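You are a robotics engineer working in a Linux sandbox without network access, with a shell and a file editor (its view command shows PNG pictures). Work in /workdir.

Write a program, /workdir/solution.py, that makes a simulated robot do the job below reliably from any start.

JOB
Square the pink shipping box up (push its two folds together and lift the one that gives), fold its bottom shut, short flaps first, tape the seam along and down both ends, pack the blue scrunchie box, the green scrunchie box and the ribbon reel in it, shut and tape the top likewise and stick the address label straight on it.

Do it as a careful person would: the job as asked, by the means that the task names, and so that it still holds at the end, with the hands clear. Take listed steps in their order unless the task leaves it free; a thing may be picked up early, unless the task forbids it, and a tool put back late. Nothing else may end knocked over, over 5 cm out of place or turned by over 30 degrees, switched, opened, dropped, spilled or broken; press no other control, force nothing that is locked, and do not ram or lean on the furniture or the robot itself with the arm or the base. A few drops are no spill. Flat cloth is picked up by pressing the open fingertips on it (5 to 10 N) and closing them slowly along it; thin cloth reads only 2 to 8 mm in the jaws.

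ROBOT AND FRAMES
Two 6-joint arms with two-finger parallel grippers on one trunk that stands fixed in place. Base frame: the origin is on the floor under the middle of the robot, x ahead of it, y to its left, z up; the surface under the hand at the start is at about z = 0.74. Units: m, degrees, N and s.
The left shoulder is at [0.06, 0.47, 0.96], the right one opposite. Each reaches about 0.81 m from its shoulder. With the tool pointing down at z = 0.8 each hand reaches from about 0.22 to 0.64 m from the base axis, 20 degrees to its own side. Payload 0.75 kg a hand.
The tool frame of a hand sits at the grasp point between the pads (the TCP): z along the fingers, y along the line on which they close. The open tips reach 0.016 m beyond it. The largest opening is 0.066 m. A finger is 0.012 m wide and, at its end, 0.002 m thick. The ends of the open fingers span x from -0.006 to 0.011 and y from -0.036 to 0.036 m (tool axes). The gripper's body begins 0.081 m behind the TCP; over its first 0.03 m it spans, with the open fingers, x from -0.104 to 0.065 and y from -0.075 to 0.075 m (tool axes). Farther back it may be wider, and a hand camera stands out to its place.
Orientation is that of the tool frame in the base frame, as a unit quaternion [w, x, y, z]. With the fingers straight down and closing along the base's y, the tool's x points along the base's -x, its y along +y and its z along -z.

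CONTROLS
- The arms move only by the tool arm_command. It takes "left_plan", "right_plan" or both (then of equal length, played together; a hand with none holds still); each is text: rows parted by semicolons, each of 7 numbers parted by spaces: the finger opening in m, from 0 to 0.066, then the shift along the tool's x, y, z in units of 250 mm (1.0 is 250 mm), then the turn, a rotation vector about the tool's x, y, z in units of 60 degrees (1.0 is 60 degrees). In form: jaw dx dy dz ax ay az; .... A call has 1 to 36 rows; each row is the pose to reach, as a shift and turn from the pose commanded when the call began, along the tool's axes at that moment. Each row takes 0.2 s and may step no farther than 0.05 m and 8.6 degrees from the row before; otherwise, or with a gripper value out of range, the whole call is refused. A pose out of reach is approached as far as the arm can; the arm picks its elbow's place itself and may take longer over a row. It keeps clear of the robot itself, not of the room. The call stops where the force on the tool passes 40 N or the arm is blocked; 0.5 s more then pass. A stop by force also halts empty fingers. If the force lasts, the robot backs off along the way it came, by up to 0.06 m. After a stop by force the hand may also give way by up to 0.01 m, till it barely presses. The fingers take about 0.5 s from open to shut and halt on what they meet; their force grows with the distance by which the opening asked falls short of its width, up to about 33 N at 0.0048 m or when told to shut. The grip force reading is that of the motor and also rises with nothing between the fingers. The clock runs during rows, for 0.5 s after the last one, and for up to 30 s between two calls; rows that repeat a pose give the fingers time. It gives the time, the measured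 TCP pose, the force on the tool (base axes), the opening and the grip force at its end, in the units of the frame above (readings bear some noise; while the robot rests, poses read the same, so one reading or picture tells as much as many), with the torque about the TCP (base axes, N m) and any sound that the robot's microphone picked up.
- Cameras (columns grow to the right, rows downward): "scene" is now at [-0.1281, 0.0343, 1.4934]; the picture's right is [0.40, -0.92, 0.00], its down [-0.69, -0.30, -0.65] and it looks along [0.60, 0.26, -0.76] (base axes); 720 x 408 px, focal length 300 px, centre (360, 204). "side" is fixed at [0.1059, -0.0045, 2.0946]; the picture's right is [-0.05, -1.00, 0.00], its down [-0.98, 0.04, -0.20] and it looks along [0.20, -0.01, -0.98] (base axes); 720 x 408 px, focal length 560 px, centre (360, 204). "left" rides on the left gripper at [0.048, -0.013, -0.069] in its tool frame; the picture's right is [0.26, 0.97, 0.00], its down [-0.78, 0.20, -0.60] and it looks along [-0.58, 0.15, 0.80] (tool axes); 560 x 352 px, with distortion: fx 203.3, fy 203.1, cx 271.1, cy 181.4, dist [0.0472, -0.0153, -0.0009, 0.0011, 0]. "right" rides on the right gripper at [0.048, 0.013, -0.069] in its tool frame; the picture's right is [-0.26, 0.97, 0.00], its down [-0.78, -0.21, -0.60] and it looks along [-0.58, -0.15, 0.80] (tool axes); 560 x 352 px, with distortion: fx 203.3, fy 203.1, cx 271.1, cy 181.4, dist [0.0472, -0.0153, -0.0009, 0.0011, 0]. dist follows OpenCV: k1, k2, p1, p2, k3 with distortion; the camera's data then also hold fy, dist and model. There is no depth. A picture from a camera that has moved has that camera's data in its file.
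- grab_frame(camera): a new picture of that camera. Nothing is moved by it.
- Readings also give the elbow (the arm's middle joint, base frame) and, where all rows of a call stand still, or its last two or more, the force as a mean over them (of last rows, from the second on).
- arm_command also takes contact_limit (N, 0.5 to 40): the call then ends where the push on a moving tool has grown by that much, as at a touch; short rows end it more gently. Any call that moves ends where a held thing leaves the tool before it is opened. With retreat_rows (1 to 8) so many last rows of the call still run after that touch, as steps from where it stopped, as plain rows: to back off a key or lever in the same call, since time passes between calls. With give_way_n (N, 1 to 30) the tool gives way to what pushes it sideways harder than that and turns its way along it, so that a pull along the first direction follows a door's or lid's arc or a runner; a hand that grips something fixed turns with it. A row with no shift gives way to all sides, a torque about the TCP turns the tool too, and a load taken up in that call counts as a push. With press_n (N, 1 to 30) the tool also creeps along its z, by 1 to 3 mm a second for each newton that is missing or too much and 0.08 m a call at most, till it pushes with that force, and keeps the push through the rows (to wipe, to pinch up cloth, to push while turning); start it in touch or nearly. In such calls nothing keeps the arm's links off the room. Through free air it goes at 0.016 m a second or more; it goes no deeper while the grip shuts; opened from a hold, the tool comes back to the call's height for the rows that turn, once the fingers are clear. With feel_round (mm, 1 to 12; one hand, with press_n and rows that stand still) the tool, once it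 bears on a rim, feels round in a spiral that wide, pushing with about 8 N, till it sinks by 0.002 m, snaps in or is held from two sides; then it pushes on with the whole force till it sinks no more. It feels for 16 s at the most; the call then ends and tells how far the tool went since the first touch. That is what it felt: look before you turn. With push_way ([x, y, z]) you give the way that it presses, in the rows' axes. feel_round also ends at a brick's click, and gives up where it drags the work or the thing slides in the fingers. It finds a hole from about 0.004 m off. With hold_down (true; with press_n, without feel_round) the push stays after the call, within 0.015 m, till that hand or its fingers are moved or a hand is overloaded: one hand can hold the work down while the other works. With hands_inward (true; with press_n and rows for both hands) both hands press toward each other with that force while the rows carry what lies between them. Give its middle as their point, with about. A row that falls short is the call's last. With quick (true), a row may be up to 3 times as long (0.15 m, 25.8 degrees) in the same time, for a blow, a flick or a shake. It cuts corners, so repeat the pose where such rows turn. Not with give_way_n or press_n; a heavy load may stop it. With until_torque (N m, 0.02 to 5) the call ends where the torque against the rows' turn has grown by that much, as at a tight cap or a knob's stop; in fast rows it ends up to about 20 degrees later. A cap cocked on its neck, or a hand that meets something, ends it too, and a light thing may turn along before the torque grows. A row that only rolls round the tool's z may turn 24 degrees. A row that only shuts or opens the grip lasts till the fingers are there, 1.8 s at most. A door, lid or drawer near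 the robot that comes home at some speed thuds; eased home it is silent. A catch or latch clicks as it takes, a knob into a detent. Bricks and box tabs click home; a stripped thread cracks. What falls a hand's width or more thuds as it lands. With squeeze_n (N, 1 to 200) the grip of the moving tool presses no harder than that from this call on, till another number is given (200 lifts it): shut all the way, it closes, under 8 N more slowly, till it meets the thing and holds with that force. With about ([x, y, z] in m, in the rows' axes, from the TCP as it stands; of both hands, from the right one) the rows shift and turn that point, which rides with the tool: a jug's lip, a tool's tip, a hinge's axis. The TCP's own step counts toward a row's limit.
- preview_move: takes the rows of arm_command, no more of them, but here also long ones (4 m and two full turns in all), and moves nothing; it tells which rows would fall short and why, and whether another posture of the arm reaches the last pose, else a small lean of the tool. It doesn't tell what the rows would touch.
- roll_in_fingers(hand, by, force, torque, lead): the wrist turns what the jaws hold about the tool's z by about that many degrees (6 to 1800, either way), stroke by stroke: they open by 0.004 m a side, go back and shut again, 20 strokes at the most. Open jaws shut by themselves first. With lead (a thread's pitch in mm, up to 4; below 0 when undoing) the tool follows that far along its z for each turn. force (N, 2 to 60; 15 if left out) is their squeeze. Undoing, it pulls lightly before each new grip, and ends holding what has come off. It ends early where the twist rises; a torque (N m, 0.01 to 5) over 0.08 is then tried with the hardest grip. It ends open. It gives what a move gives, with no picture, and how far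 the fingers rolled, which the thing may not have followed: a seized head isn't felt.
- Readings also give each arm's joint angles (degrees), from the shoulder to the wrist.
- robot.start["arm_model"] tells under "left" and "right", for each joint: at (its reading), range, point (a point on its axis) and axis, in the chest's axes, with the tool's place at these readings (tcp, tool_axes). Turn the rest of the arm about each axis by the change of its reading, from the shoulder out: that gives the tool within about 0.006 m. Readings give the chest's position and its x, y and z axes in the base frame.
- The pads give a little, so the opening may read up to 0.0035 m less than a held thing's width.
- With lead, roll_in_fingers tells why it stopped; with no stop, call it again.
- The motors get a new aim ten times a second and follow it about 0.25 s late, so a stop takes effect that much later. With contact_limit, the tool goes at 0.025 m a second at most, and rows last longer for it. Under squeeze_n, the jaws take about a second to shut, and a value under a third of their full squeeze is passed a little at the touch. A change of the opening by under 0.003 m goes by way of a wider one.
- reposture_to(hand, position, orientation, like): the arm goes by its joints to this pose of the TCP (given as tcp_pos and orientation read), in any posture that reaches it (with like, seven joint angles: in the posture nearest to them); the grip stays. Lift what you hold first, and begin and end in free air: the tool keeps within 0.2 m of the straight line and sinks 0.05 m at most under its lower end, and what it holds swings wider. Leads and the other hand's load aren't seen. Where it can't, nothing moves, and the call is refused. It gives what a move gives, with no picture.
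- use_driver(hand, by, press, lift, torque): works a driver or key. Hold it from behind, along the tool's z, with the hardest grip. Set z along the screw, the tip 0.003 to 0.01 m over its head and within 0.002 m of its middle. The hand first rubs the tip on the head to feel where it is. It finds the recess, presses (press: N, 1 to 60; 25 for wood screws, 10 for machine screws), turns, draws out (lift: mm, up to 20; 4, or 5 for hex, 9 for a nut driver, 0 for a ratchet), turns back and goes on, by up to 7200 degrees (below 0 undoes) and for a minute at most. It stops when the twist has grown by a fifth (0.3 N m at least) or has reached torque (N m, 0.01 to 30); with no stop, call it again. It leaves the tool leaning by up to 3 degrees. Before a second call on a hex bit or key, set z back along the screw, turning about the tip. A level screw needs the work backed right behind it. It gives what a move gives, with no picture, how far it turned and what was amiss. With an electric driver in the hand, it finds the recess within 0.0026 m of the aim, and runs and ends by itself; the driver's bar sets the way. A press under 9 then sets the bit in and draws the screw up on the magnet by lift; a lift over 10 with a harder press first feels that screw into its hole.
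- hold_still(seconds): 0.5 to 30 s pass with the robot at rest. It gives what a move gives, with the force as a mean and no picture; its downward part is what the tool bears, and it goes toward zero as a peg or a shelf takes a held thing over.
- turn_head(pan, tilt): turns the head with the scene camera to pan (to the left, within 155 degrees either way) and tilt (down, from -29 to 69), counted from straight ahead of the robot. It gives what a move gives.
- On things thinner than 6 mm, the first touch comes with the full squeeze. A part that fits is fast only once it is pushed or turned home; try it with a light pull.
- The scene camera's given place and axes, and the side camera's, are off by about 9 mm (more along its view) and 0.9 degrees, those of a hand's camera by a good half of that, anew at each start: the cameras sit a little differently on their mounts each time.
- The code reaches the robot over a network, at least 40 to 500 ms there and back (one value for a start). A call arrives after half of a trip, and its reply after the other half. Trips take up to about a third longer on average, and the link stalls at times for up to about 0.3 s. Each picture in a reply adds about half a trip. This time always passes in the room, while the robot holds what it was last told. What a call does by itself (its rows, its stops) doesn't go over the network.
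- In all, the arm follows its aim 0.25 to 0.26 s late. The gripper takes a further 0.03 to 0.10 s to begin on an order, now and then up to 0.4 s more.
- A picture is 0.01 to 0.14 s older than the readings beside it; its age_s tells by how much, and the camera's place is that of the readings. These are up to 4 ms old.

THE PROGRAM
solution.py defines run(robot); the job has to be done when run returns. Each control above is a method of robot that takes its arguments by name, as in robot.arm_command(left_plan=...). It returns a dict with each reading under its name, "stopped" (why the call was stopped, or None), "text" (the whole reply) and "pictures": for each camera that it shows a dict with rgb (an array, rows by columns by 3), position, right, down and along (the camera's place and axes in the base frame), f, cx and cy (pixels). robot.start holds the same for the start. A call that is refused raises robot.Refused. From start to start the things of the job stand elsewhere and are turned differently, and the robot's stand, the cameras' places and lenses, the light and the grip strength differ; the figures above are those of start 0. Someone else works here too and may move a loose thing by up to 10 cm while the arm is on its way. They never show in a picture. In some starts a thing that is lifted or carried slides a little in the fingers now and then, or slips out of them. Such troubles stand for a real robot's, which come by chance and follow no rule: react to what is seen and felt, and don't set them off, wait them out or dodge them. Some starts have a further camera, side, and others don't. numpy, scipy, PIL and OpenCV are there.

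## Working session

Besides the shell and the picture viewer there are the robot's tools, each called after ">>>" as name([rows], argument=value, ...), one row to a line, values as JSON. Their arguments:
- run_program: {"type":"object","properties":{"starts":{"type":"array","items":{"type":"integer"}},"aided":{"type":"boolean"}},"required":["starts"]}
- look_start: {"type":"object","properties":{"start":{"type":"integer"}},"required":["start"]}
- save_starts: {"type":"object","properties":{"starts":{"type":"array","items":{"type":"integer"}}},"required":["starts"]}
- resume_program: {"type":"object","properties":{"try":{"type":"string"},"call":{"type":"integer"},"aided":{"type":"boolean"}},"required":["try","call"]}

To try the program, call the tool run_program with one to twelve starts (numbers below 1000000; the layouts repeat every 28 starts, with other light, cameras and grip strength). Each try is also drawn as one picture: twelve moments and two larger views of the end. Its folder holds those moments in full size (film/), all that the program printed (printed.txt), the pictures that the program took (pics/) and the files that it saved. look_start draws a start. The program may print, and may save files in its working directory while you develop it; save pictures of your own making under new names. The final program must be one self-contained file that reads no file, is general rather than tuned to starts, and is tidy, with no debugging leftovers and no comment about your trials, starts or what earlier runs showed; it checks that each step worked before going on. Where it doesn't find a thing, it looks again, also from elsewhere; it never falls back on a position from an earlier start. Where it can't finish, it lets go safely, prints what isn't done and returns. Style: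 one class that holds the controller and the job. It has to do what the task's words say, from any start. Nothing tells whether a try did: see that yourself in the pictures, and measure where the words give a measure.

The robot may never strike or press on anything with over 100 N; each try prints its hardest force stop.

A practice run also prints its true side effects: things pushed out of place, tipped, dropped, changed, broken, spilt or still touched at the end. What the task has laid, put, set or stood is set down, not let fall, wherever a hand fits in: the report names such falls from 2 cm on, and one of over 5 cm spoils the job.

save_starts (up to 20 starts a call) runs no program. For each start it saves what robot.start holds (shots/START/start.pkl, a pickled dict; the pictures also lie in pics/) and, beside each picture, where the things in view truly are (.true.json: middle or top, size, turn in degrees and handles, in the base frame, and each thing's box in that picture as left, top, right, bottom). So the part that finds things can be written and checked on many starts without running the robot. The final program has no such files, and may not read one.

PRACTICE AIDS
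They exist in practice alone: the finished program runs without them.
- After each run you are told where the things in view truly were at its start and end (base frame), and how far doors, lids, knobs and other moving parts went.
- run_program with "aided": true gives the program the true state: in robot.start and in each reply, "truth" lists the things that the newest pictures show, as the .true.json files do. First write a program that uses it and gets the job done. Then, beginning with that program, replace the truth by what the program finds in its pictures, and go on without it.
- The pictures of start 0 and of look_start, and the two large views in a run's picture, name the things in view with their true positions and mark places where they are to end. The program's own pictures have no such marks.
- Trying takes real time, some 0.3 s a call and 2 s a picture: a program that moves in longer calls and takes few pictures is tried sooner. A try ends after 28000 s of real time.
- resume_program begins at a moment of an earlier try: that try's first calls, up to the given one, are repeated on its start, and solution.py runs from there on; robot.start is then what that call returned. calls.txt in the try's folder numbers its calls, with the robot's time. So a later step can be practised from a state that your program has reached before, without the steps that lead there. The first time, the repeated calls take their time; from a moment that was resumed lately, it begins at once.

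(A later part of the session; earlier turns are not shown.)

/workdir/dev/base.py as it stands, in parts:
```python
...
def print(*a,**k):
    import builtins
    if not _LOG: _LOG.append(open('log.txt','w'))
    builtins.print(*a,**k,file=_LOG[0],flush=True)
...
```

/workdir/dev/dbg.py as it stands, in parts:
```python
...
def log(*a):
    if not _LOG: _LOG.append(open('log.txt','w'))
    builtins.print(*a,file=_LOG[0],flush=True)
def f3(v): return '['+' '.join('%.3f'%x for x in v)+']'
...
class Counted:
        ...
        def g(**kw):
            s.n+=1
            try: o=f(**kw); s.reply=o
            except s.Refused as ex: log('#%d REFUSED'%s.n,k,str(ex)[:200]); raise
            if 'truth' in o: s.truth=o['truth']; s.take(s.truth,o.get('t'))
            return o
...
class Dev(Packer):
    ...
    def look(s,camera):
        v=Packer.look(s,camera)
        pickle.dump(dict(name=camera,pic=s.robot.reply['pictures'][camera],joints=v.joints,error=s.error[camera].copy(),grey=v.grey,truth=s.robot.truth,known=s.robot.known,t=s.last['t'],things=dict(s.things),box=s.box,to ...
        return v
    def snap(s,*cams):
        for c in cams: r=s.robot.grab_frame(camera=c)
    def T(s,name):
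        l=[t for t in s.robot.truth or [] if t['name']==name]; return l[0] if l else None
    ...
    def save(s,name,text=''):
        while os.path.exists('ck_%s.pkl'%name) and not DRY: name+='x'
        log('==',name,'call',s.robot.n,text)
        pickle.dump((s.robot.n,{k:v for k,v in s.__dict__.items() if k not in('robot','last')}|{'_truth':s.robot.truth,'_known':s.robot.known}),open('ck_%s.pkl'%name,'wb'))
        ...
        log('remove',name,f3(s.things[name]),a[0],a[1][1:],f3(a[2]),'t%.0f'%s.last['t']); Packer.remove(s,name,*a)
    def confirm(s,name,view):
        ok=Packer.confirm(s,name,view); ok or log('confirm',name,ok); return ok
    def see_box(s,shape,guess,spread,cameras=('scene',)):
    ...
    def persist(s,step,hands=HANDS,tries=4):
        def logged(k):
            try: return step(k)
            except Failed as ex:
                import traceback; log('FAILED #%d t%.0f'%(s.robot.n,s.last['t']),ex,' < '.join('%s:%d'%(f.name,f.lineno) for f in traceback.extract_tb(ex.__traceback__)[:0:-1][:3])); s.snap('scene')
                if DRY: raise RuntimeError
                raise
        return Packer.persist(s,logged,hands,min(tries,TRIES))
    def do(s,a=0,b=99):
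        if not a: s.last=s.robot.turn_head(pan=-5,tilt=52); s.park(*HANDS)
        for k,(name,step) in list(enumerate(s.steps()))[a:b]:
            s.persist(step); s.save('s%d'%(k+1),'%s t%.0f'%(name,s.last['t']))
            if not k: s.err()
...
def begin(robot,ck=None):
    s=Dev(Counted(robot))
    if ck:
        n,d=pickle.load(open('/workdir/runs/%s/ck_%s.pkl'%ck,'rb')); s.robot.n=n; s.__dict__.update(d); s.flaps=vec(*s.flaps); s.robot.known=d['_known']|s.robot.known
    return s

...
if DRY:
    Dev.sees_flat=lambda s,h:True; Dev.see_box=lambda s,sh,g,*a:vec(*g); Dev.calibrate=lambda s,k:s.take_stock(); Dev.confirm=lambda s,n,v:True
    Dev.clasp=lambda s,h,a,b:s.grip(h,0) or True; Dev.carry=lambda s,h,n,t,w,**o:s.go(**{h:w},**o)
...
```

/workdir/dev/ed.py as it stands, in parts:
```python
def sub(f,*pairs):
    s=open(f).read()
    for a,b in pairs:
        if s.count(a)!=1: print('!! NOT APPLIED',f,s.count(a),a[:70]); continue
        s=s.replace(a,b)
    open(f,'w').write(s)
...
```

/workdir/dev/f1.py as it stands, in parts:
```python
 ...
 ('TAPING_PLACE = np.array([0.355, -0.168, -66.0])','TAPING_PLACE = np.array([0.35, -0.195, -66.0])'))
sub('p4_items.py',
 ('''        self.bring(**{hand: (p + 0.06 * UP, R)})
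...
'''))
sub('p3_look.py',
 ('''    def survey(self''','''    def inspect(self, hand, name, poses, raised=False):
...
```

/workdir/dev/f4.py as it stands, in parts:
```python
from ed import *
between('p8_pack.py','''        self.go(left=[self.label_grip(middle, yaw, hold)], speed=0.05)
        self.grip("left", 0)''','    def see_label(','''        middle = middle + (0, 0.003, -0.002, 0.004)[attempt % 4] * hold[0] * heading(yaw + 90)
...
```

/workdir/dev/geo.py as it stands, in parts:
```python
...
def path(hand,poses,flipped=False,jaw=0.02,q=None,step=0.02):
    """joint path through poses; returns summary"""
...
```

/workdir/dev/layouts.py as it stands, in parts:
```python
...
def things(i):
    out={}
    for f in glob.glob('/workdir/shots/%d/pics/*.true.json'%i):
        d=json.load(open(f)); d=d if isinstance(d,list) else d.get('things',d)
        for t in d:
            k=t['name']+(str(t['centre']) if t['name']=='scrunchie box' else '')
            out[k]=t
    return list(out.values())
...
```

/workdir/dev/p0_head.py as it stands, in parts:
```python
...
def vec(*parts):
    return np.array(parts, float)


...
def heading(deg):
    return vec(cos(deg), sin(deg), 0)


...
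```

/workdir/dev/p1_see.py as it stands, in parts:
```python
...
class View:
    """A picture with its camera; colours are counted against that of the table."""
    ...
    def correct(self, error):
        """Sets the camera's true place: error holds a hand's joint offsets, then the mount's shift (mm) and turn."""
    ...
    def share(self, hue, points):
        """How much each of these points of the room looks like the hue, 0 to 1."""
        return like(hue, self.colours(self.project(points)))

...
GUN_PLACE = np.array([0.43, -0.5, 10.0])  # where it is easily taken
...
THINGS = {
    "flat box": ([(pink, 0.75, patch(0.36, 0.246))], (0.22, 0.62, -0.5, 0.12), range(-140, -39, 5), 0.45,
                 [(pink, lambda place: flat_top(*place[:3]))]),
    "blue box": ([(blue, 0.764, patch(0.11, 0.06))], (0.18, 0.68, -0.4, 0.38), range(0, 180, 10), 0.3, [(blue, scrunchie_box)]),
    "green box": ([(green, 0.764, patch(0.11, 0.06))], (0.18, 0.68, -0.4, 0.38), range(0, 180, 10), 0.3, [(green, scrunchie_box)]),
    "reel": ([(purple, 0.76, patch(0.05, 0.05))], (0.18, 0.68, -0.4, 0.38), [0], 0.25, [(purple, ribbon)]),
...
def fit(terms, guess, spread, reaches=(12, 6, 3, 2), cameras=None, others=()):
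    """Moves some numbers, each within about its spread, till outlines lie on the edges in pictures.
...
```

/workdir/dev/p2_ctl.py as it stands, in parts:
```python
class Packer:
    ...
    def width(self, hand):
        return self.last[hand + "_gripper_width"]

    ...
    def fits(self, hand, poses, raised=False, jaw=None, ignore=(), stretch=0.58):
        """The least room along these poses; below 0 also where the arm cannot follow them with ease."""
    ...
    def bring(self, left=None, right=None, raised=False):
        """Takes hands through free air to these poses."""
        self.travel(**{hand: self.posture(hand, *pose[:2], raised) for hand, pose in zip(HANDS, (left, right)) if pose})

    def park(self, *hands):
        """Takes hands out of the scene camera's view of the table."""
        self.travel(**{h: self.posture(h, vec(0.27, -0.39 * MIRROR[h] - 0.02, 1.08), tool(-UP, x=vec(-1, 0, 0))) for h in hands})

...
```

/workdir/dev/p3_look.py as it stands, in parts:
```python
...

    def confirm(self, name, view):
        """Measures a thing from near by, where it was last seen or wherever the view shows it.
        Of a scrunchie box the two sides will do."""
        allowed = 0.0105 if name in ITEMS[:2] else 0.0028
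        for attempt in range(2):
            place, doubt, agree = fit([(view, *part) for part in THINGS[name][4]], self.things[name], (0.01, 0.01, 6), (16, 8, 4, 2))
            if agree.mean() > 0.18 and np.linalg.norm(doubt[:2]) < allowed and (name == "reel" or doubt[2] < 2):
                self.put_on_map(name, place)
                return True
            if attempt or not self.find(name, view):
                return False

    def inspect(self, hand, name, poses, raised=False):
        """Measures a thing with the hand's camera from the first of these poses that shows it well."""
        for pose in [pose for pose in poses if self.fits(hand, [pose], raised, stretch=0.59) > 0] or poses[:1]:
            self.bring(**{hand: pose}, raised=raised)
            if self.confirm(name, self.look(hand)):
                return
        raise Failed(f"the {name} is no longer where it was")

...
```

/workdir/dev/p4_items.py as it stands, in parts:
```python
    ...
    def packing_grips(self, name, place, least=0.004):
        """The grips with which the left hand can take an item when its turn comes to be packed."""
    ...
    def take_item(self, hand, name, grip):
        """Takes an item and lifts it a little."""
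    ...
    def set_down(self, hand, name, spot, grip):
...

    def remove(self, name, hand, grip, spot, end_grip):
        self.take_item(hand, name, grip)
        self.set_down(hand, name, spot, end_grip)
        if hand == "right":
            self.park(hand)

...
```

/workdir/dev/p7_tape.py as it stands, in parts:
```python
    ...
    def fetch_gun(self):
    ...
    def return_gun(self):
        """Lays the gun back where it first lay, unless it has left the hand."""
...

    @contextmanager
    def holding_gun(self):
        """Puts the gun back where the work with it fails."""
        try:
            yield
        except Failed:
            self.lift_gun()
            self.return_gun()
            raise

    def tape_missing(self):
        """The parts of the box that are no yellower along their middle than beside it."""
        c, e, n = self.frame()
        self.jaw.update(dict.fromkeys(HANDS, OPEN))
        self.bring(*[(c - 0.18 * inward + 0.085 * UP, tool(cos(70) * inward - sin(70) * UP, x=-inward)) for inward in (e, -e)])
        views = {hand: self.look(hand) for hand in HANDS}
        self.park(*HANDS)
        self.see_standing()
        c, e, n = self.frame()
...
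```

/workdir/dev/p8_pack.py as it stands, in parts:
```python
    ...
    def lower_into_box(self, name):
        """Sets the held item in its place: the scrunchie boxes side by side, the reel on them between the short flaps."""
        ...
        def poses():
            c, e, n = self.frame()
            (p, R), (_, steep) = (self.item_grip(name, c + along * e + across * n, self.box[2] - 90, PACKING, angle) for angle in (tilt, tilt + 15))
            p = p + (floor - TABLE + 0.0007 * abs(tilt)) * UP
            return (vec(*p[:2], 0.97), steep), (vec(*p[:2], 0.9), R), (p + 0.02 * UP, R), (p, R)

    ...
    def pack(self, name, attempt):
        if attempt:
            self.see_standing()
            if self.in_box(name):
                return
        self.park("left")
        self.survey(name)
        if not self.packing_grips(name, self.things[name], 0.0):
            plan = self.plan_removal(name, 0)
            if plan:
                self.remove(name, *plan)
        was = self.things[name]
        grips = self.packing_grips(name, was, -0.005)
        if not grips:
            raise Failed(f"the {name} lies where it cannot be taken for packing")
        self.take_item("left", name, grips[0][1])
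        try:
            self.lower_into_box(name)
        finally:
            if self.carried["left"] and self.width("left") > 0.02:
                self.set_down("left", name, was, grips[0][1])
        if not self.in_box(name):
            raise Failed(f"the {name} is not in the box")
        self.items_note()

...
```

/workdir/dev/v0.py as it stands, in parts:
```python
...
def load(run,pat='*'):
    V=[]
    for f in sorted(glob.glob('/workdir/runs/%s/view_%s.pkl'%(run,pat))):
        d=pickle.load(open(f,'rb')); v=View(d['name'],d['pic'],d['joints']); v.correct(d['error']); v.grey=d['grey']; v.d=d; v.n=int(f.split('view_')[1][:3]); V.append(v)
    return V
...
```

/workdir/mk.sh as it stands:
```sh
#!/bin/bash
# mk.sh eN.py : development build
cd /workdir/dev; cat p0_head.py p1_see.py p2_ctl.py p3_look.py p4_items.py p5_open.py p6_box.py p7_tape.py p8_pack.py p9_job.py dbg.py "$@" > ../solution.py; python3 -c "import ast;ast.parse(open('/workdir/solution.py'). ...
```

View /workdir/tmp/a.png

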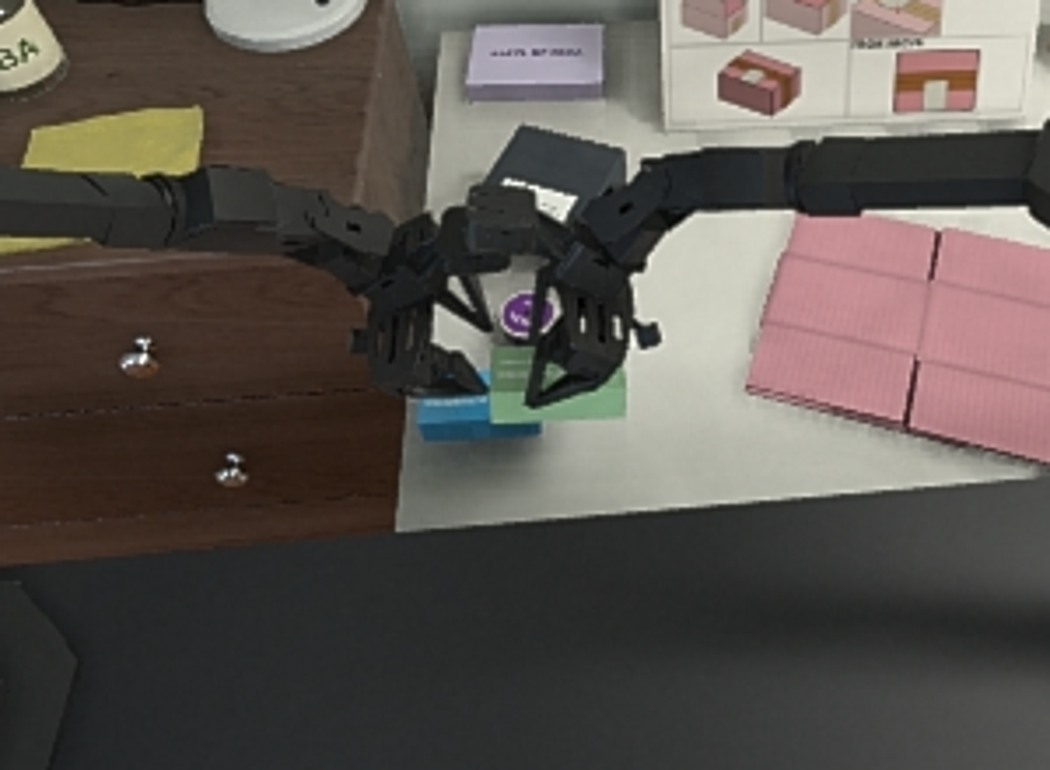

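```bash
cd /workdir/dev; cat > w22.py <<'EOF'
from v0 import *
import os
rows=[]
for d in sorted(glob.glob('/workdir/runs/089_*')+glob.glob('/workdir/runs/085_*')):
    run=os.path.basename(d)
    for f in sorted(glob.glob(d+'/view_*_[lr]*.pkl')):
        n=int(f.split('view_')[1][:3])
        if n<40: continue
        D=pickle.load(open(f,'rb')); p,R=D['tools'][D['name']]
        for name in ('blue box','green box','reel'):
            pl=D['things'].get(name)
            if pl is None or np.linalg.norm(p[:2]-pl[:2])>0.065 or p[2]>0.9 or R[2,2]>-0.5: continue
            v=View(D['name'],D['pic'],D['joints']); v.correct(D['error']); v.grey=D['grey']
            x,sd,ag=fit([(v,*part) for part in THINGS[name][4]],pl,(0.01,0.01,6),(16,8,4,2))
            hue=THINGS[name][4][0][0]
            pts=np.array([vec(*x[:2],0.774)+a*heading(x[2])+b*heading(x[2]+90) for a in np.linspace(-.045,.045,9) for b in np.linspace(-.02,.02,5)]) if name!='reel' else np.array([vec(*x[:2],0.767)+0.014*heading(a) for a in range(0,360,20)])
            t=min([t for t in D['truth'] if t['name'] in('scrunchie box','ribbon reel')],key=lambda t:np.linalg.norm(t['centre'][:2]-x[:2]))
            rows.append((float(v.share(hue,pts).mean()),ag[0],run,n,name,np.linalg.norm(t['centre'][:2]-x[:2])*1e3,1e3*np.linalg.norm(sd[:2])))
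rows.sort()
print(len(rows))
for r in rows[:8]+sorted(rows,key=lambda r:r[1])[:6]+[r for r in rows if r[5]>18]: print('%.2f ag %.2f %s %d %s err %.0f sd %.1f'%r)
EOF
python3 w22.py
```

```text
112
0.11 ag 0.20 089_start247 42 green box err 4 sd 10.0
0.11 ag 0.36 085_start212 53 green box err 9 sd 0.8
0.12 ag 0.34 089_start212 51 green box err 9 sd 1.0
0.14 ag 0.64 085_start198 226 green box err 7 sd 0.3
0.14 ag 0.38 085_start208 187 blue box err 5 sd 10.0
0.15 ag 0.42 089_start208 187 blue box err 6 sd 10.0
0.15 ag 0.35 089_start245 191 green box err 6 sd 0.9
0.17 ag 0.46 085_start208 197 blue box err 5 sd 0.6
0.31 ag 0.20 089_start212 43 blue box err 55 sd 10.0
0.11 ag 0.20 089_start247 42 green box err 4 sd 10.0
0.81 ag 0.34 089_start246 208 reel err 1 sd 0.3
0.12 ag 0.34 089_start212 51 green box err 9 sd 1.0
0.15 ag 0.35 089_start245 191 green box err 6 sd 0.9
0.11 ag 0.36 085_start212 53 green box err 9 sd 0.8
0.31 ag 0.20 089_start212 43 blue box err 55 sd 10.0
```

```bash
cd /workdir/dev; cat > f5.py <<'EOF'
from ed import *
sub('p3_look.py',("def confirm(self, name, view):","def confirm(self, name, view, least=0.18):"),("agree.mean() > 0.18 and","agree.mean() > least and"),
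('''        for pose in [pose for pose in poses if self.fits(hand, [pose], raised, stretch=0.59) > 0] or poses[:1]:
            self.bring(**{hand: pose}, raised=raised)
            if self.confirm(name, self.look(hand)):
''','''        poses = [pose for pose in poses if self.fits(hand, [pose], stretch=0.59) > 0] or poses[:1]
        for pose in poses:
            self.bring(**{hand: pose})
            if self.confirm(name, self.look(hand), 0.18 if pose is poses[-1] else 0.27):
'''),("def inspect(self, hand, name, poses, raised=False):","def inspect(self, hand, name, poses):"))
sub('dbg.py',("def confirm(s,name,view):\n        ok=Packer.confirm(s,name,view)","def confirm(s,name,view,*a):\n        ok=Packer.confirm(s,name,view,*a)"),("Dev.confirm=lambda s,n,v:True","Dev.confirm=lambda s,*a:True"))
sub('p4_items.py',('''    def remove(self, name, hand, grip, spot, end_grip):
        self.take_item(hand, name, grip)
        self.set_down(hand, name, spot, end_grip)
''','''    @contextmanager
    def holding(self, hand, name, grip):
        """Takes an item, and puts it back where the work with it fails."""
        was = self.things[name]
        try:
            self.take_item(hand, name, grip)
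            yield
        except Failed:
            if self.carried[hand] and self.width(hand) > 0.02:
                self.set_down(hand, name, was, grip)
            raise

    def remove(self, name, hand, grip, spot, end_grip):
        if hand == "right":
            self.park("left")
        with self.holding(hand, name, grip):
            self.set_down(hand, name, spot, end_grip)
'''))
sub('p8_pack.py',('''        was = self.things[name]
        grips = self.packing_grips(name, was, -0.005)
''','''        grips = self.packing_grips(name, self.things[name], -0.005)
'''),('''        self.take_item("left", name, grips[0][1])
        try:
            self.lower_into_box(name)
        finally:
            if self.carried["left"] and self.width("left") > 0.02:
                self.set_down("left", name, was, grips[0][1])
''','''        with self.holding("left", name, grips[0][1]):
            self.lower_into_box(name)
'''))
EOF
python3 f5.py; grep -n "inspect(" p*.py | cut -c1-140; cat p5_open.py p6_box.py
```

```text
p3_look.py:39:    def inspect(self, hand, name, poses):
p4_items.py:91:        self.inspect(hand, name, [(p + 0.06 * UP, R), (p + 0.02 * UP - 0.07 * R[:, 2], R), (p + 0.12 * UP, R)])
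p8_pack.py:68:        self.inspect("left", "label", [(vec(*seen[:2], 0.9) - back * way, tool(0.2 * way - UP, x=-way)) for back in (0.085, 0.

    # ------------------------------------------------------------------ opening the box

    def fold_poses(self, flat, heights, gaps, angle=0.0):
        """Poses of the shut fingers at the flat box's folds, the right one raised on its arc by angle.
        They lean so that a corner of their tips bears on each crease: only there does a push open the box."""
        e, n = heading(flat[2]), heading(flat[2] + 90)
        c, corner = vec(*flat[:2], TABLE), vec(-0.002, 0, 0.016)
        lean, aside = np.interp(angle, (24, 48), (21, 28)), np.interp(flat[2], (-110, -75), (0.4, 0.1))
        left, right = tool(sin(lean) * e - cos(lean) * UP + aside * n, x=-e), tool(-sin(14) * e - cos(14) * UP, x=e)
        arc = SHORT * ((cos(angle) - 1) * e + sin(angle) * UP)
        return ((c - (0.18 + gaps[0]) * e + (0.011 * sin(lean) + heights[0]) * UP - left @ corner, left),
                (c + (0.18 + gaps[1]) * e + arc + (0.011 * sin(14) + heights[1]) * UP - right @ corner, right))

    def flap_grip(self, place, slant):
        """Pose of the right hand on the upper near flap of the opened box, as it lies, and the pose before that."""
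        e, n = heading(place[2]), heading(place[2] + 90)
        p = vec(*place[:2], TABLE + 0.008) + SHORT * (cos(place[3]) * e + sin(place[3]) * UP) - 0.105 * n
        R = tool(cos(28) * heading(place[2] + 90 + slant) - sin(28) * UP, y=UP)
        return (p - 0.036 / cos(slant) * heading(place[2] + 90 + slant) + 0.003 * UP, R), (p, R)

    def flap_slant(self, place):
        """The room for the right hand at the opened box's flap, and the best slant to come in at."""
        return max((min(self.fits("right", self.flap_grip(place, slant), jaw=0.055, ignore=("flat box", "table")), 0.02)
                    - 1e-4 * abs(slant - 58), slant) for slant in (58, 50, 42))

    def room_to_open(self, flat):
        """The least room that the hands have to open the flat box at this place and to take it up."""
        poses = zip(HANDS, *(self.fold_poses(flat, (0, 0), (gap, gap)) for gap in (0.012, -0.008)))
        room = min(self.fits(hand, way, jaw=0, ignore=("flat box", "table"), stretch=0.57) for hand, *way in poses)
        front = flat[:2] - 0.075 * heading(flat[2])[:2]
        return room if room < -0.01 else min(room, self.flap_slant(vec(*front, flat[2], 27))[0])

    def flat_gap(self, flat):
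        """How far the flat box at this place keeps from other things and from the table's ends."""
        rim = [(u, v, 0.0) for u in np.linspace(-0.18, 0.18, 19) for v in np.linspace(-0.123, 0.123, 13)]
        rim = vec(*flat[:2], 0.75) + np.array(rim) @ rz(flat[2]).T
        gaps = [gap_to(wall, rim).min() for name, walls in self.walls.items() if name not in ("flat box", "table") for wall in walls]
        return min(*gaps, self.leaflet + 0.01 - rim[:, 0].max(), flat[0] - self.edges[0] - 0.09)

    def pressing(self, hand, touch, flat, height):
        """Pose of shut fingers over the flat box; touch says how far along and across it, and with what lean."""
        along, across, lean = touch
        top = np.interp(along, (-0.15, -0.03), (0.7473, 0.7535))
        spot = vec(*flat[:2], top + height + 0.0055 * sin(lean)) + rz(flat[2]) @ vec(along, across, 0)
        home = unit((SHOULDER[hand] - spot) * (1, 1, 0))
        R = tool(-cos(lean) * UP - sin(lean) * home, x=home)
        return spot - R @ TIP, R, 0.0

    def flat_goal(self, yaws):
        """Where to slide the flat box so that both hands can work on it."""
        flat = self.things["flat box"]
        least = min(self.flat_gap(flat), 0.008)

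        def merit(goal):
            gaps = [self.flat_gap(flat + part * (goal - flat)) - least for part in (0.3, 0.6)]
            crowding = min(self.flat_gap(goal) - 0.012, 0) + 0.5 * min(*gaps, 0)
            room = np.clip(self.room_to_open(goal), -0.05, 0.02) if crowding > -0.02 else -0.05
            return room + crowding - np.linalg.norm((goal - FLAT_PLACE) * (0.05, 0.05, 0.0004))

        return max((vec(*goal) for goal in product(np.arange(0.35, 0.45, 0.015), np.arange(-0.26, -0.05, 0.015), yaws)), key=merit)

    def slide_flat(self, touches, goal):
        """Slides the flat box under the fingertips of the hands whose touches (see pressing) are given."""
        def poses(*steps):
            flat = self.things["flat box"]
            return {h: [self.pressing(h, touch, flat + part * (goal - flat), height) for part, height in steps] for h, touch in touches.items()}

        self.jaw.update(dict.fromkeys(touches, 0.0))
        self.bring(**{hand: way[0] for hand, way in poses((0, 0.05)).items()})
        if self.sees_flat(touches):
            self.go(**poses((0, 0.012), (0, -0.004), (0.33, -0.004), (0.67, -0.004), (1, -0.004), (1, 0.05)), speed=0.055)
            self.put_on_map("flat box", goal)
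            if len(touches) == 2 and self.sees_flat(touches):
                return
        self.withdraw(*HANDS)
        self.survey("flat box")

    def sees_flat(self, hands):
        """Measures the flat box with these hands' cameras; true if it is about where it was thought to be."""
        was = self.things["flat box"]
        views = [self.look(hand) for hand in hands]
        place, _, agree = fit([(view, *THINGS["flat box"][4][0]) for view in views], was, (0.01, 0.01, 3), (24, 12, 6, 3, 2))
        if agree.mean() < 0.3 or np.linalg.norm(place[:2] - was[:2]) > 0.03:
            return False
        self.put_on_map("flat box", place)
        return True

    def place_flat(self):
        """Slides the flat box to where it is opened; where the left hand cannot reach it, the right one draws it alone."""
        def within_reach(hand, touches):
            return (touch for touch in touches if self.fits(
                hand, [self.pressing(hand, touch, place, 0) for place in (flat, goal)], jaw=0, ignore=("flat box", "table")) > 0.004)

        for _ in range(5):
            flat = self.things["flat box"]
            goal = self.flat_goal(FLAT_PLACE[2] + vec(0, -7, 7))
            if abs(flat[2] - goal[2]) < 6 and self.room_to_open(flat) > min(0.012, self.room_to_open(goal) - 0.004):
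                return
            left = next(within_reach("left", product([-0.15], [0], (10, 20, 30, 40))), None)
            if left:
                self.slide_flat({"left": left, "right": (0.06, 0, 0)}, goal)
            else:
                touches = product(np.arange(-0.12, 0.13, 0.03), (-0.035, 0, 0.035), (0, 20))
                touches = sorted(touches, key=lambda touch: swerve(flat, goal, touch))
                self.slide_flat({"right": next(within_reach("right", touches), touches[0])}, goal)

    def open_flat(self, attempt):
        """Pushes the flat box's folds together and lifts the one that gives, so far that the box stays open."""
        push, height = ((15, 0.005), (20, 0.0035), (22, 0.006))[attempt % 3]
        self.survey("flat box", *ITEMS, "gun")
        self.clear_table()
        self.place_flat()
        self.save("c")
        self.jaw.update(left=0.0, right=0.0)
        self.bring(*self.fold_poses(self.things["flat box"], (0.05, 0.05), (0.01, 0.01)))
        if not self.sees_flat(HANDS):
            raise Failed("the flat box is no longer where it was")
        flat = self.things["flat box"]
        e = heading(flat[2])
        self.both([self.fold_poses(flat, (over, over), (0.007, 0.009)) for over in (0.015, -0.005)], speed=0.04)
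        heights = vec(-0.005, self.short("right")[2] - 0.005 + height)

        def poses(gap, push, angle=0.0):
            left, right = self.fold_poses(flat, heights, (0.007, gap), angle)
            return (*left, 0.0, 0.6 * push * e), (*right, 0.0, -push * e)

        self.both([poses(0.009, 0), poses(0.005, 0)], speed=0.03)
        heights[1] -= self.short("right")[2]
        self.both([poses(-0.009, 0), poses(-0.009, push)], speed=0.03)
        before = self.span()
        self.note("pushed")
        gave = self.both([poses(-0.009, push, angle) for angle in range(3, 25, 3)], speed=0.02) and 0.005 < before - self.span() < 0.02
        self.note("lifted %.1f" % (1e3 * (before - self.span())))
        if not gave:
            self.both([poses(-0.009, 4), poses(0.009, 0)], speed=0.06)
            raise Failed("the flat box's fold does not give")
        self.both([poses(-0.009, 8, angle) for angle in (33, 48, 60, 68)], speed=0.1)
        self.wait(4)
        self.note("raised")
        p = self.aim("right")[0]
        self.go(left=(None, None, None, FREE), right=[(p + 0.016 * e + 0.006 * UP, None, None, FREE), (p + 0.06 * e + 0.06 * UP,)], speed=0.05)
        self.shift("left", 0.1 * UP - 0.015 * e)
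        self.walls["flat box"] = [(*flat, 0.36, 0.246, 0.82)]
        self.park(*HANDS)
        self.box = self.see_box(lying_carton, vec(*(flat[:2] - 0.075 * e[:2]), flat[2], 26), (0.015, 0.015, 4, 8))
        if self.box[3] < 15:
            raise Failed("the box has fallen flat again")

    def stand_up(self, attempt):
        """Takes the opened box by a bottom flap and stands it on its top flaps."""
        if attempt:
            self.box = self.see_box(lying_carton, self.box, (0.015, 0.015, 4, 4))
        slant = self.flap_slant(self.box)[1]
        before, _ = self.flap_grip(self.box, slant)
        self.jaw["right"] = 0.055
        self.bring(right=(before[0] + 0.06 * UP, before[1]))
        self.box = self.see_box(lying_carton, self.box, (0.01, 0.01, 3, 3), ("scene", "right"))
        before, (p, R) = self.flap_grip(self.box, slant)
        self.go(right=[before, (p, R)], speed=0.06)
        if not self.clasp("right", 0.001, 0.012):
            self.go(right=[(None, None, 0.055)] * 2 + [before], speed=0.06)
            raise Failed("the fingers missed the bottom flap")
        self.note("flap w%.1f" % (1e3 * self.width("right")))
        place = vec(*STANDING_PLACE, self.box[3])
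        e, n = heading(place[2]), heading(place[2] + 90)
        down = vec(*place[:2], TABLE + 0.226) + SHORT / 2 * heading(place[2] + place[3])
        hanging = tool(-cos(slant) * UP - sin(slant) * e, y=n)
        self.carry("right", "box", 0.001, [(p + 0.1 * UP,), (p + 0.16 * UP,), (down + 0.035 * UP, hanging)], speed=0.1, turn=25)
        self.note("hanging")
        self.carry("right", "box", 0.001, [(down - 0.003 * UP,)], speed=0.04)
        self.note("down")
        back = down - 0.06 * hanging[:, 2]
        self.go(right=[(None, None, 0.03)] * 2 + [(back,), (back + 0.05 * UP,)], speed=0.08)
        del self.things["flat box"], self.walls["flat box"]
        self.set_box(place)
        self.park("right")
        self.see_standing(doubt=1.5)

    # ------------------------------------------------------------------ squaring, folding and turning the box

    def short_flap_grips(self, place, over=0.0):
        """Poses of both hands on the upright short flaps of the box as it stands upside down."""
        c, e, t = vec(*place[:2], 0.962 + over), heading(place[2]), heading(place[2] + place[3])
        lean = np.interp(place[3], (27, 100), (20, 0))
        return (c - LONG / 2 * e, tool(sin(lean) * t - cos(lean) * UP, x=-t)), (c + LONG / 2 * e, tool(-UP, x=-t))

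    def square(self, attempt):
        """Takes the box by its short flaps and bends its walls so far past square that they spring back to it."""
        if attempt:
            self.see_standing(doubt=2)
        self.jaw.update(left=0.03, right=0.03)
        self.bring(*self.short_flap_grips(self.box, 0.065))
        self.see_standing("scene", *HANDS)
        was = self.box
        self.both([self.short_flap_grips(was, over) for over in (0.05, 0)], speed=0.08)
        self.both([[(None, None, 0.0)] * 2] * 3)
        self.note("gripped %.1f %.1f" % (1e3 * self.width("left"), 1e3 * self.width("right")))
        if not all(0.001 < self.width(hand) < 0.008 for hand in HANDS):
            raise Failed("the fingers missed the short flaps")
        places = [vec(*(was[:3] + min(1, 1.5 * part) * (SQUARE_PLACE - was[:3])), was[3] + part * (148 - was[3])) for part in np.linspace(0, 1, 7)]
        bent = self.both([self.short_flap_grips(place) for place in places[1:]], turn=30)
        if bent:
            self.wait(2.5 + 8 * attempt)
            self.note("bent")
            self.set_box((*SQUARE_PLACE, 90))
            self.both([self.short_flap_grips((*SQUARE_PLACE, angle)) for angle in (120, 93)], turn=30)
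        self.both([[(None, None, 0.03)] * 2] * 3 + [[(self.aim(hand)[0] + 0.06 * UP,) for hand in HANDS]])
        self.see_standing("scene", *HANDS, doubt=2)
        if abs(self.box[3] - 90) > 5:
            raise Failed("the box is not square")

    def fold_short_flaps(self, seconds):
        """Bends both short flaps far into the box and holds them there, so that they stay down."""
        def poses(angle, radius, gap=0.0, push=0.0):
            c, e, n = self.frame()
            pair = []
            for inward in (e, -e):
                lean = np.interp(angle, (90, 150), (25, 8))
                R = tool(sin(lean) * inward - cos(lean) * UP, x=-n)
                along, out = cos(angle) * UP + sin(angle) * inward, sin(angle) * UP - cos(angle) * inward
                tip = c - CARD * UP - 0.104 * inward + radius * along + (0.005 + gap) * out
                pair.append((tip - R @ TIP, R, 0.0, -push * out))
            return pair

        self.jaw.update(left=0.0, right=0.0)
        self.bring(*poses(0, 0.115, 0.02))
        self.both([poses(0, 0.095, 0.018), poses(0, 0.045, 0.014), poses(0, 0.045)])
        angles = np.linspace(18, 134 if self.upright else 143, 8)
        folded = self.both([poses(angle, np.interp(angle, (90, 143), (0.045, 0.04)), 0, 4) for angle in angles], speed=0.1)
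        self.note("bent")
        if folded:
            self.wait(seconds)
            self.both([poses(110, 0.045), poses(85, 0.045), poses(70, 0.045, 0.02)], speed=0.1)
        self.flaps[1::2] = 80
        e = self.frame()[1]
        self.go(**{hand: (self.aim(hand)[0] + 0.06 * UP + 0.05 * MIRROR[hand] * e, None, None, FREE) for hand in HANDS})
        self.note("short flaps")
        if not folded:
            raise Failed("the short flaps do not fold")

    def long_flap_grip(self, side, angle, back=0.0):
        """Pose of the left hand on the end of the far (side 1) or near (-1) long flap, folded in by angle."""
        c, e, n = self.frame()
        out = cos(angle) * UP - side * sin(angle) * n
        R = tool(cos(20) * e - sin(20) * out, x=-out)
        return c + side * SHORT / 2 * n - 0.085 * e + 0.048 * out - back * R[:, 2] - 0.002 * UP, R

    def take_long_flap(self, side):
        angle = self.flaps[1 + side]
        self.go(left=[(*self.long_flap_grip(side, angle, 0.05), 0.046 if angle else 0.03), self.long_flap_grip(side, angle)], speed=0.08)
        if not self.clasp("left", 0.001, 0.008):
            raise Failed("the fingers missed a long flap")

    def turn_long_flap(self, side):
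        """Folds the held flap most of the way; if it jams, takes it back."""
        for angles in (np.maximum((15, 30), self.flaps[1 + side]), (45, 60, 73)):
            if not self.go(left=[self.long_flap_grip(side, angle) for angle in angles], turn=25) or np.linalg.norm(self.short("left")) > 0.02:
                self.note("jam")
                self.go(left=[self.long_flap_grip(side, self.flaps[1 + side])], turn=25)
                raise Failed("a long flap jams")
            self.note("long %d w%.1f" % (angles[-1], 1e3 * self.width("left")))
        self.flaps[1 + side] = 38

    def shut(self, attempt):
        """Folds the short flaps, then the long ones, and leaves the left hand holding them down."""
        if attempt:
            self.see_standing(doubt=2)
        self.fold_short_flaps(24 if self.upright or attempt else 16)
        self.save("g%d" % self.upright)
        p, R = self.long_flap_grip(1, self.flaps[2], 0.07)
        self.park("right")
        self.jaw.update(left=0.03, right=OPEN)
        self.bring(left=(p + 0.03 * UP, R), raised=True)
        self.see_standing()
        self.take_long_flap(1)
        self.set_box((*TAPING_PLACE, self.box[3]))
        self.carry("left", "box", 0.001, [self.long_flap_grip(1, self.flaps[2])], speed=0.06, turn=15)
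        c, e, n = self.frame()
        level = tool(-UP, x=n)
        self.bring(right=(c + 0.05 * n + 0.14 * UP, level))
        self.see_standing("scene", "right")
        c, e, n = self.frame()
        spot = c - 0.035 * n - level @ TIP
        self.go(right=[(spot + 0.11 * UP,), (spot + 0.04 * UP,)], speed=0.1)
        self.learn("right")
        self.go(right=[(spot - self.short("right") * (1, 1, 0) - 0.009 * UP,)], speed=0.05)
        self.note("pressed")
        self.turn_long_flap(1)
        beyond = spot + 0.04 * e + 0.065 * n
        self.go(right=[(spot + 0.045 * UP,), (beyond + 0.045 * UP,), (beyond + 0.02 * UP,)], speed=0.1)
        clear = self.aim("left")[0] - 0.047 * e
        self.go(left=[(None, None, 0.012)] * 2 + [(clear,)], speed=0.1)
        self.go(left=[(clear - 0.008 * e + 0.04 * UP,), (*self.long_flap_grip(-1, self.flaps[0], 0.07), 0.03)], right=[(beyond - 0.001 * UP,)])
        self.take_long_flap(-1)
        self.turn_long_flap(-1)
        self.wait(4)
        self.go(left=[self.long_flap_grip(-1, 57), self.long_flap_grip(-1, 40), (None, None, 0.016), (None, None, 0.016),
                      self.long_flap_grip(-1, 40, 0.06)], turn=30)
        hold, slant = self.seam_hold()
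        self.go(left=[(hold - 0.07 * e - 0.025 * n + 0.075 * UP, slant, OPEN), (hold - 0.025 * n + 0.07 * UP,)])
        self.go(left=[(hold - 0.014 * n + 0.04 * UP,), (hold + 0.012 * UP,), (hold,), (hold, None, None, -10 * UP)], speed=0.06)
        self.go(right=[(beyond + 0.04 * UP,), (beyond + 0.08 * UP + 0.05 * e - 0.03 * n, tool(-UP, x=n + 0.6 * e))])
        self.note("held")
        if abs(self.short("left")[2]) > 0.012:
            raise Failed("the long flaps do not lie shut")
        self.flaps[:] = 90
        self.set_box(self.box)

    def seam_hold(self):
        """Pose of the open left hand with a fingertip on each shut long flap."""
        c, e, _ = self.frame()
        R = tool(cos(20) * e - sin(20) * UP, x=-UP)
        return c - 0.06 * e + 0.007 * UP - R @ TIP, R

    def turn_over(self, attempt):
        """Takes the box between both hands by its ends and stands it on its taped bottom."""
        def poses(middle, yaw, roll, gap=-0.002, push=11):
            e, down = heading(yaw), sin(roll) * heading(yaw + 90) - cos(roll) * UP
            pitch = (28 if roll < 90 else 40) * cos(roll)
            axes = [tool(cos(pitch) * inward + sin(pitch) * down, x=down) for inward in (e, -e)]
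            return [(middle - (END + 0.0055 * abs(sin(pitch)) + gap) * inward - R @ TIP, R, OPEN, push * inward) for inward, R in zip((e, -e), axes)]

        def carry(way, **options):
            if not self.both(way, **options) or self.span() < LONG - 0.006:
                raise Failed("the box did not stay between the hands")
            self.note("carried %.0f" % (1e3 * self.span()))

        self.see_standing()
        self.jaw.update(dict.fromkeys(HANDS, OPEN))
        self.bring(*poses(self.frame()[0] - 0.02 * UP, self.box[2], 0, 0.05, 0), raised=True)
        self.see_standing()
        start, yaw = self.frame()[0] - 0.062 * UP, self.box[2]
        self.both([poses(start, yaw, 0, gap, 0) for gap in (0.03, 0.012)], speed=0.08)
        self.learn(*HANDS)
        carry([poses(start, yaw, 0, 0, 0), poses(start, yaw, 0), poses(start + 0.02 * UP, yaw, 0)], speed=0.04)
        high, end = vec(0.36, -0.12, 0.92), vec(*PACKING_PLACE[:2], TABLE + 0.065)
        carry([poses(high, -80, roll) for roll in range(0, 181, 10)] + [poses(end + 0.025 * UP, PACKING_PLACE[2], 180)], speed=0.08, turn=30)
        carry([poses(end - 0.003 * UP, PACKING_PLACE[2], 180)], speed=0.03)
        self.both([poses(end + over * UP, PACKING_PLACE[2], 180, gap, 0) for over, gap in ((0, 0.003), (0, 0.02), (0.08, 0.06))], speed=0.06)
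        self.upright, self.flaps[:] = True, 0
        self.set_box((*PACKING_PLACE, self.box[3]))
        self.park(*HANDS)
        self.see_standing(doubt=1.5)
```

```bash
cd /workdir/dev; cat > e57.py <<'EOF'
def main(robot):
    s=begin(robot); s.do(0,1); keep=GUN_PLACE.copy()
    def G(tag): s.snap('scene'); g=s.T('red tape gun'); log(tag,'#%d'%s.robot.n,g and (g['centre'],g['yaw'],g['tilt']),f3(s.things['gun']))
    for place in ((.58,-.5,110),(.56,-.5,-130)):
        GUN_PLACE[:]=place; s.fetch_gun(); G('set'); GUN_PLACE[:]=keep
        s.persist(s.take_gun,['right']); log('w',s.width('right')); s.gun_home=keep; s.return_gun(); s.park('right'); G('back')
EOF
../mk.sh e57.py
```

```text
(no output)
```

>>> run_program(starts=[221,5], aided=true)

```text
start 221: the program ran to its end; ended at 282 s after 122 calls; force stops 0; side effects: order spare tape was pushed out of place; picture: runs/094_start221/film.png
truly, at the start (base frame, m): pink shipping box middle [0.451, -0.167, 0.742], turned -81.0 degrees; scrunchie box middle [0.283, 0.133, 0.757], turned 127.0 degrees; pink shipping box inside top [0.41, -0.173, 0.818], turned -81.0 degrees; scrunchie box middle [0.425, 0.105, 0.757], turned -77.0 degrees; ribbon reel middle [0.289, -0.02, 0.753], turned -6.0 degrees; address label middle [0.543, 0.122, 0.816], turned -57.0 degrees; pink shipping box left bottom flap middle [0.365, -0.15, 0.748], turned to 0.0 degrees (shut 90.0, open 0.0); pink shipping box front bottom flap middle [0.366, -0.18, 0.742], turned to 0.0 degrees (shut 90.0, open 0.0); label feeder middle [0.588, 0.15, 0.777], turned -57.0 degrees; pink shipping box back bottom flap middle [0.389, -0.328, 0.751], turned to 0.0 degrees (shut 90.0, open 0.0); pink shipping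 box left wall middle [0.447, -0.137, 0.748], turned to 2.0 degrees (shut 90.0, open 0.0); pink shipping box back wall middle [0.474, -0.315, 0.751], turned to 178.0 degrees (shut 90.0, open 0.0); pink shipping box left top flap middle [0.528, -0.124, 0.748], turned to 0.0 degrees (shut 90.0, open 0.0); pink shipping box front top flap middle [0.537, -0.154, 0.742], turned to 0.0 degrees (shut 90.0, open 0.0); pink shipping box back top flap middle [0.56, -0.302, 0.751], turned to 0.0 degrees (shut 90.0, open 0.0); red tape gun middle [0.408, -0.514, 0.769], turned 13.0 degrees
truly, at the end (base frame, m): scrunchie box middle [0.283, 0.133, 0.757], turned 127.0 degrees; pink shipping box inside top [0.389, -0.1, 0.818], turned -126.0 degrees; scrunchie box middle [0.425, 0.105, 0.757], turned -77.0 degrees; ribbon reel middle [0.284, 0.002, 0.753], turned 10.0 degrees; address label middle [0.543, 0.122, 0.816], turned -57.0 degrees; pink shipping box right wall middle [0.319, -0.271, 0.744], turned to 2.0 degrees (shut 90.0, open 0.0); red tape gun middle [0.416, -0.499, 0.769], turned 10.0 degrees; yellow rag middle [0.494, 0.558, 0.863], its own corners [[0.404, 0.63, 0.863], [0.422, 0.473, 0.863], [0.578, 0.488, 0.866], [0.561, 0.644, 0.863]], 100% lying open; pink shipping box back wall middle [0.336, -0.246, 0.751], turned to 178.0 degrees (shut 90.0, open 0.0); pink shipping box back top flap middle [0.406, -0.296, 0.751], turned to 0.3 degrees (shut 90.0, open 0.0); pink shipping box right bottom flap middle [0.252, -0.222, 0.744], turned to 0.0 degrees (shut 90.0, open 0.0); pink shipping box back bottom flap middle [0.266, -0.196, 0.751], turned to 0.0 degrees (shut 90.0, open 0.0)
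truly, parts that move: pink shipping box left bottom flap turns from 90 (shut) to 0 (open) degrees: 0 at the start, 0 to 0 on the way, 0 at the end; pink shipping box front bottom flap turns from 90 (shut) to 0 (open) degrees: 0 at the start, 0 to 0 on the way, 0 at the end; pink shipping box back bottom flap turns from 90 (shut) to 0 (open) degrees: 0 at the start, 0 to 0 on the way, 0 at the end; pink shipping box left wall turns from 90 (shut) to 0 (open) degrees: 2 at the start, 2 to 2 on the way, 2 at the end; pink shipping box back wall turns from 90 (shut) to 0 (open) degrees: 178 at the start, 178 to 178 on the way, 178 at the end; pink shipping box left top flap turns from 90 (shut) to 0 (open) degrees: 0 at the start, 0 to 0 on the way, 0 at the end; pink shipping box front top flap turns from 90 (shut) to 0 (open) degrees: 0 at the start, 0 to 0 on the way, 0 at the end; pink shipping box back top flap turns from 90 (shut) to 0 (open) degrees: 0 at the start, 0 to 0.5 on the way, 0.3 at the end
Try 1: the tape gun did not stay in the right hand, or it met something.
Try 2: the tape gun did not stay in the right hand, or it met something.

start 5: the program ran to its end; ended at 263 s after 121 calls; force stops 1, the hardest at 40 N; side effects: none; picture: runs/094_start5/film.png
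truly, at the start (base frame, m): pink shipping box middle [0.412, -0.174, 0.742], turned -72.0 degrees; scrunchie box middle [0.404, 0.184, 0.757], turned 80.0 degrees; pink shipping box inside top [0.372, -0.187, 0.818], turned -72.0 degrees; scrunchie box middle [0.483, 0.021, 0.757], turned -16.0 degrees; ribbon reel middle [0.491, 0.134, 0.753], turned 165.0 degrees; address label middle [0.586, 0.101, 0.816], turned -91.0 degrees; pink shipping box left wall middle [0.403, -0.145, 0.748], turned to 2.0 degrees (shut 90.0, open 0.0); pink shipping box left bottom flap middle [0.324, -0.17, 0.748], turned to 0.0 degrees (shut 90.0, open 0.0); pink shipping box front bottom flap middle [0.33, -0.2, 0.742], turned to 0.0 degrees (shut 90.0, open 0.0); pink shipping box left top flap middle [0.481, -0.12, 0.748], turned to 0.0 degrees (shut 90.0, open 0.0); pink shipping box front top flap middle [0.494, -0.147, 0.742], turned to 0.0 degrees (shut 90.0, open 0.0); pink shipping box back wall middle [0.458, -0.316, 0.751], turned to 178.0 degrees (shut 90.0, open 0.0); pink shipping box back bottom flap middle [0.376, -0.343, 0.751], turned to 0.0 degrees (shut 90.0, open 0.0); pink shipping box back top flap middle [0.54, -0.29, 0.751], turned to 0.0 degrees (shut 90.0, open 0.0); red tape gun middle [0.507, -0.498, 0.769], turned 4.0 degrees; label feeder middle [0.639, 0.1, 0.777], turned -91.0 degrees
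truly, at the end (base frame, m): scrunchie box middle [0.404, 0.184, 0.757], turned 80.0 degrees; pink shipping box inside top [0.37, -0.077, 0.818], turned -116.0 degrees; scrunchie box middle [0.484, 0.023, 0.757], turned -18.0 degrees; ribbon reel middle [0.491, 0.134, 0.753], turned 165.0 degrees; address label middle [0.586, 0.101, 0.816], turned -91.0 degrees; red tape gun middle [0.417, -0.505, 0.769], turned 10.0 degrees; pink shipping box right wall middle [0.328, -0.258, 0.744], turned to 2.0 degrees (shut 90.0, open 0.0); pink shipping box back wall middle [0.341, -0.231, 0.751], turned to 178.0 degrees (shut 90.0, open 0.0); pink shipping box right bottom flap middle [0.254, -0.221, 0.744], turned to 0.2 degrees (shut 90.0, open 0.0); pink shipping box back top flap middle [0.419, -0.269, 0.751], turned to 0.4 degrees (shut 90.0, open 0.0); pink shipping box back bottom flap middle [0.264, -0.192, 0.751], turned to 0.0 degrees (shut 90.0, open 0.0); yellow rag middle [0.594, 0.558, 0.863], its own corners [[0.504, 0.63, 0.863], [0.522, 0.473, 0.863], [0.678, 0.488, 0.866], [0.661, 0.644, 0.863]], 100% lying open
truly, parts that move: pink shipping box left wall turns from 90 (shut) to 0 (open) degrees: 2 at the start, 2 to 2 on the way, 2 at the end; pink shipping box left bottom flap turns from 90 (shut) to 0 (open) degrees: 0 at the start, 0 to 0 on the way, 0 at the end; pink shipping box front bottom flap turns from 90 (shut) to 0 (open) degrees: 0 at the start, 0 to 0 on the way, 0 at the end; pink shipping box left top flap turns from 90 (shut) to 0 (open) degrees: 0 at the start, 0 to 0 on the way, 0 at the end; pink shipping box front top flap turns from 90 (shut) to 0 (open) degrees: 0 at the start, 0 to 0 on the way, 0 at the end; pink shipping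 box back wall turns from 90 (shut) to 0 (open) degrees: 178 at the start, 178 to 178 on the way, 178 at the end; pink shipping box back bottom flap turns from 90 (shut) to 0 (open) degrees: 0 at the start, 0 to 0 on the way, 0 at the end; pink shipping box back top flap turns from 90 (shut) to 0 (open) degrees: 0 at the start, 0 to 0.4 on the way, 0.4 at the end
Try 1: the tape gun did not stay in the right hand, or it met something.
Try 2: the tape gun did not stay in the right hand, or it met something.
```

```bash
cd /workdir/runs; cut -c1-170 094*/log.txt
```

```text
== s1 call 40 measuring the table t94
   ERR flat box [4 0] 0.3 | blue box [8 1] 0.2 | green box [7 1] 0.3 | reel [7 1] 0.0 | gun [9 -1] 4.1 | label [5 0] -0.2
set #49 ([0.573, -0.499, 0.769], 109.0, 0) [0.578 -0.499 110.096]
   ERR gun [12 0] 2.1
w 0.0218
back #71 ([0.418, -0.497, 0.769], 9.0, 0) [0.430 -0.500 10.000]
set #81 ([0.555, -0.498, 0.769], -130.0, 0) [0.561 -0.503 -129.821]
#86 t217 r [0.381 -0.461 0.784] e [0.0 -0.0 -0.0] [0.0 0.0 0.0] F [-4 2 7] w30.8 q [-2 17 127 10 37 45]
   #86 >> stopped in row 12 (right hand): the arm was blocked; the commanded pose is now the measured one
FAILED #86 t217 the tape gun did not stay in the right hand, or it met something carry:770 < fetch_gun:1596 < take_gun:1607
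#96 t236 r [0.381 -0.465 0.783] e [0.0 -0.0 -0.0] [0.0 0.0 0.0] F [-3 -3 -2] w25.3 q [-2 17 128 9 36 35]
   #96 >> stopped in row 17 (right hand): the arm was blocked; the commanded pose is now the measured one
FAILED #96 t236 the tape gun did not stay in the right hand, or it met something carry:770 < fetch_gun:1596 < take_gun:1607
   ERR gun [11 0] 2.0
w 0.0218
back #122 ([0.416, -0.499, 0.769], 10.0, 0) [0.430 -0.500 10.000]
== s1 call 39 measuring the table t88
   ERR flat box [4 5] 0.2 | blue box [7 4] -0.2 | green box [5 5] 0.6 | reel [4 3] 0.0 | gun [7 4] 1.5 | label [3 4] 0.9
set #48 ([0.57, -0.504, 0.769], 109.0, 0) [0.574 -0.497 109.044]
   ERR gun [13 6] 1.3
w 0.0218
back #70 ([0.418, -0.503, 0.769], 10.0, 0) [0.430 -0.500 10.000]
set #80 ([0.565, -0.495, 0.769], -130.0, 0) [0.570 -0.494 -128.888]
#85 t203 r [0.387 -0.454 0.784] e [0.0 0.0 -0.0] [0.0 0.0 0.0] F [-1 -0 4] w25.5 q [1 18 126 4 37 57]
   #85 >> stopped in row 10 (right hand): the arm was blocked; the commanded pose is now the measured one
FAILED #85 t203 the tape gun did not stay in the right hand, or it met something carry:770 < fetch_gun:1596 < take_gun:1607
#95 t218 r [0.383 -0.440 0.780] e [0.0 0.0 -0.0] [0.0 0.0 0.0] F [1 -1 -2] w21.8 q [3 19 126 4 38 61]
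   #95 >> stopped in row 11 (right hand): the force on the tool passed its limit at 40 N (the readings are from after the stop); the commanded pose is now the measured on
FAILED #95 t218 the tape gun did not stay in the right hand, or it met something carry:770 < fetch_gun:1596 < take_gun:1607
   ERR gun [13 6] 2.2
w 0.0218
back #121 ([0.417, -0.505, 0.769], 10.0, 0) [0.430 -0.500 10.000]
```

```bash
cd /workdir/runs/094_start5; python3 - <<'EOF'
from PIL import Image
import glob
fs=sorted(glob.glob('pics/*_scene.png')); print(fs)
import pickle
a=Image.open(fs[-5]); a=a.crop((330,60,680,320)).resize((1050,780),Image.BICUBIC); a.save('/workdir/tmp/a.png')
EOF
```

```text
['pics/000_scene.png', 'pics/006_scene.png', 'pics/007_scene.png', 'pics/049_scene.png', 'pics/050_scene.png', 'pics/061_scene.png', 'pics/062_scene.png', 'pics/075_scene.png', 'pics/089_scene.png', 'pics/100_scene.png', 'pics/101_scene.png', 'pics/108_scene.png', 'pics/113_scene.png', 'pics/118_scene.png', 'pics/123_scene.png', 'pics/132_scene.png', 'pics/145_scene.png']
```

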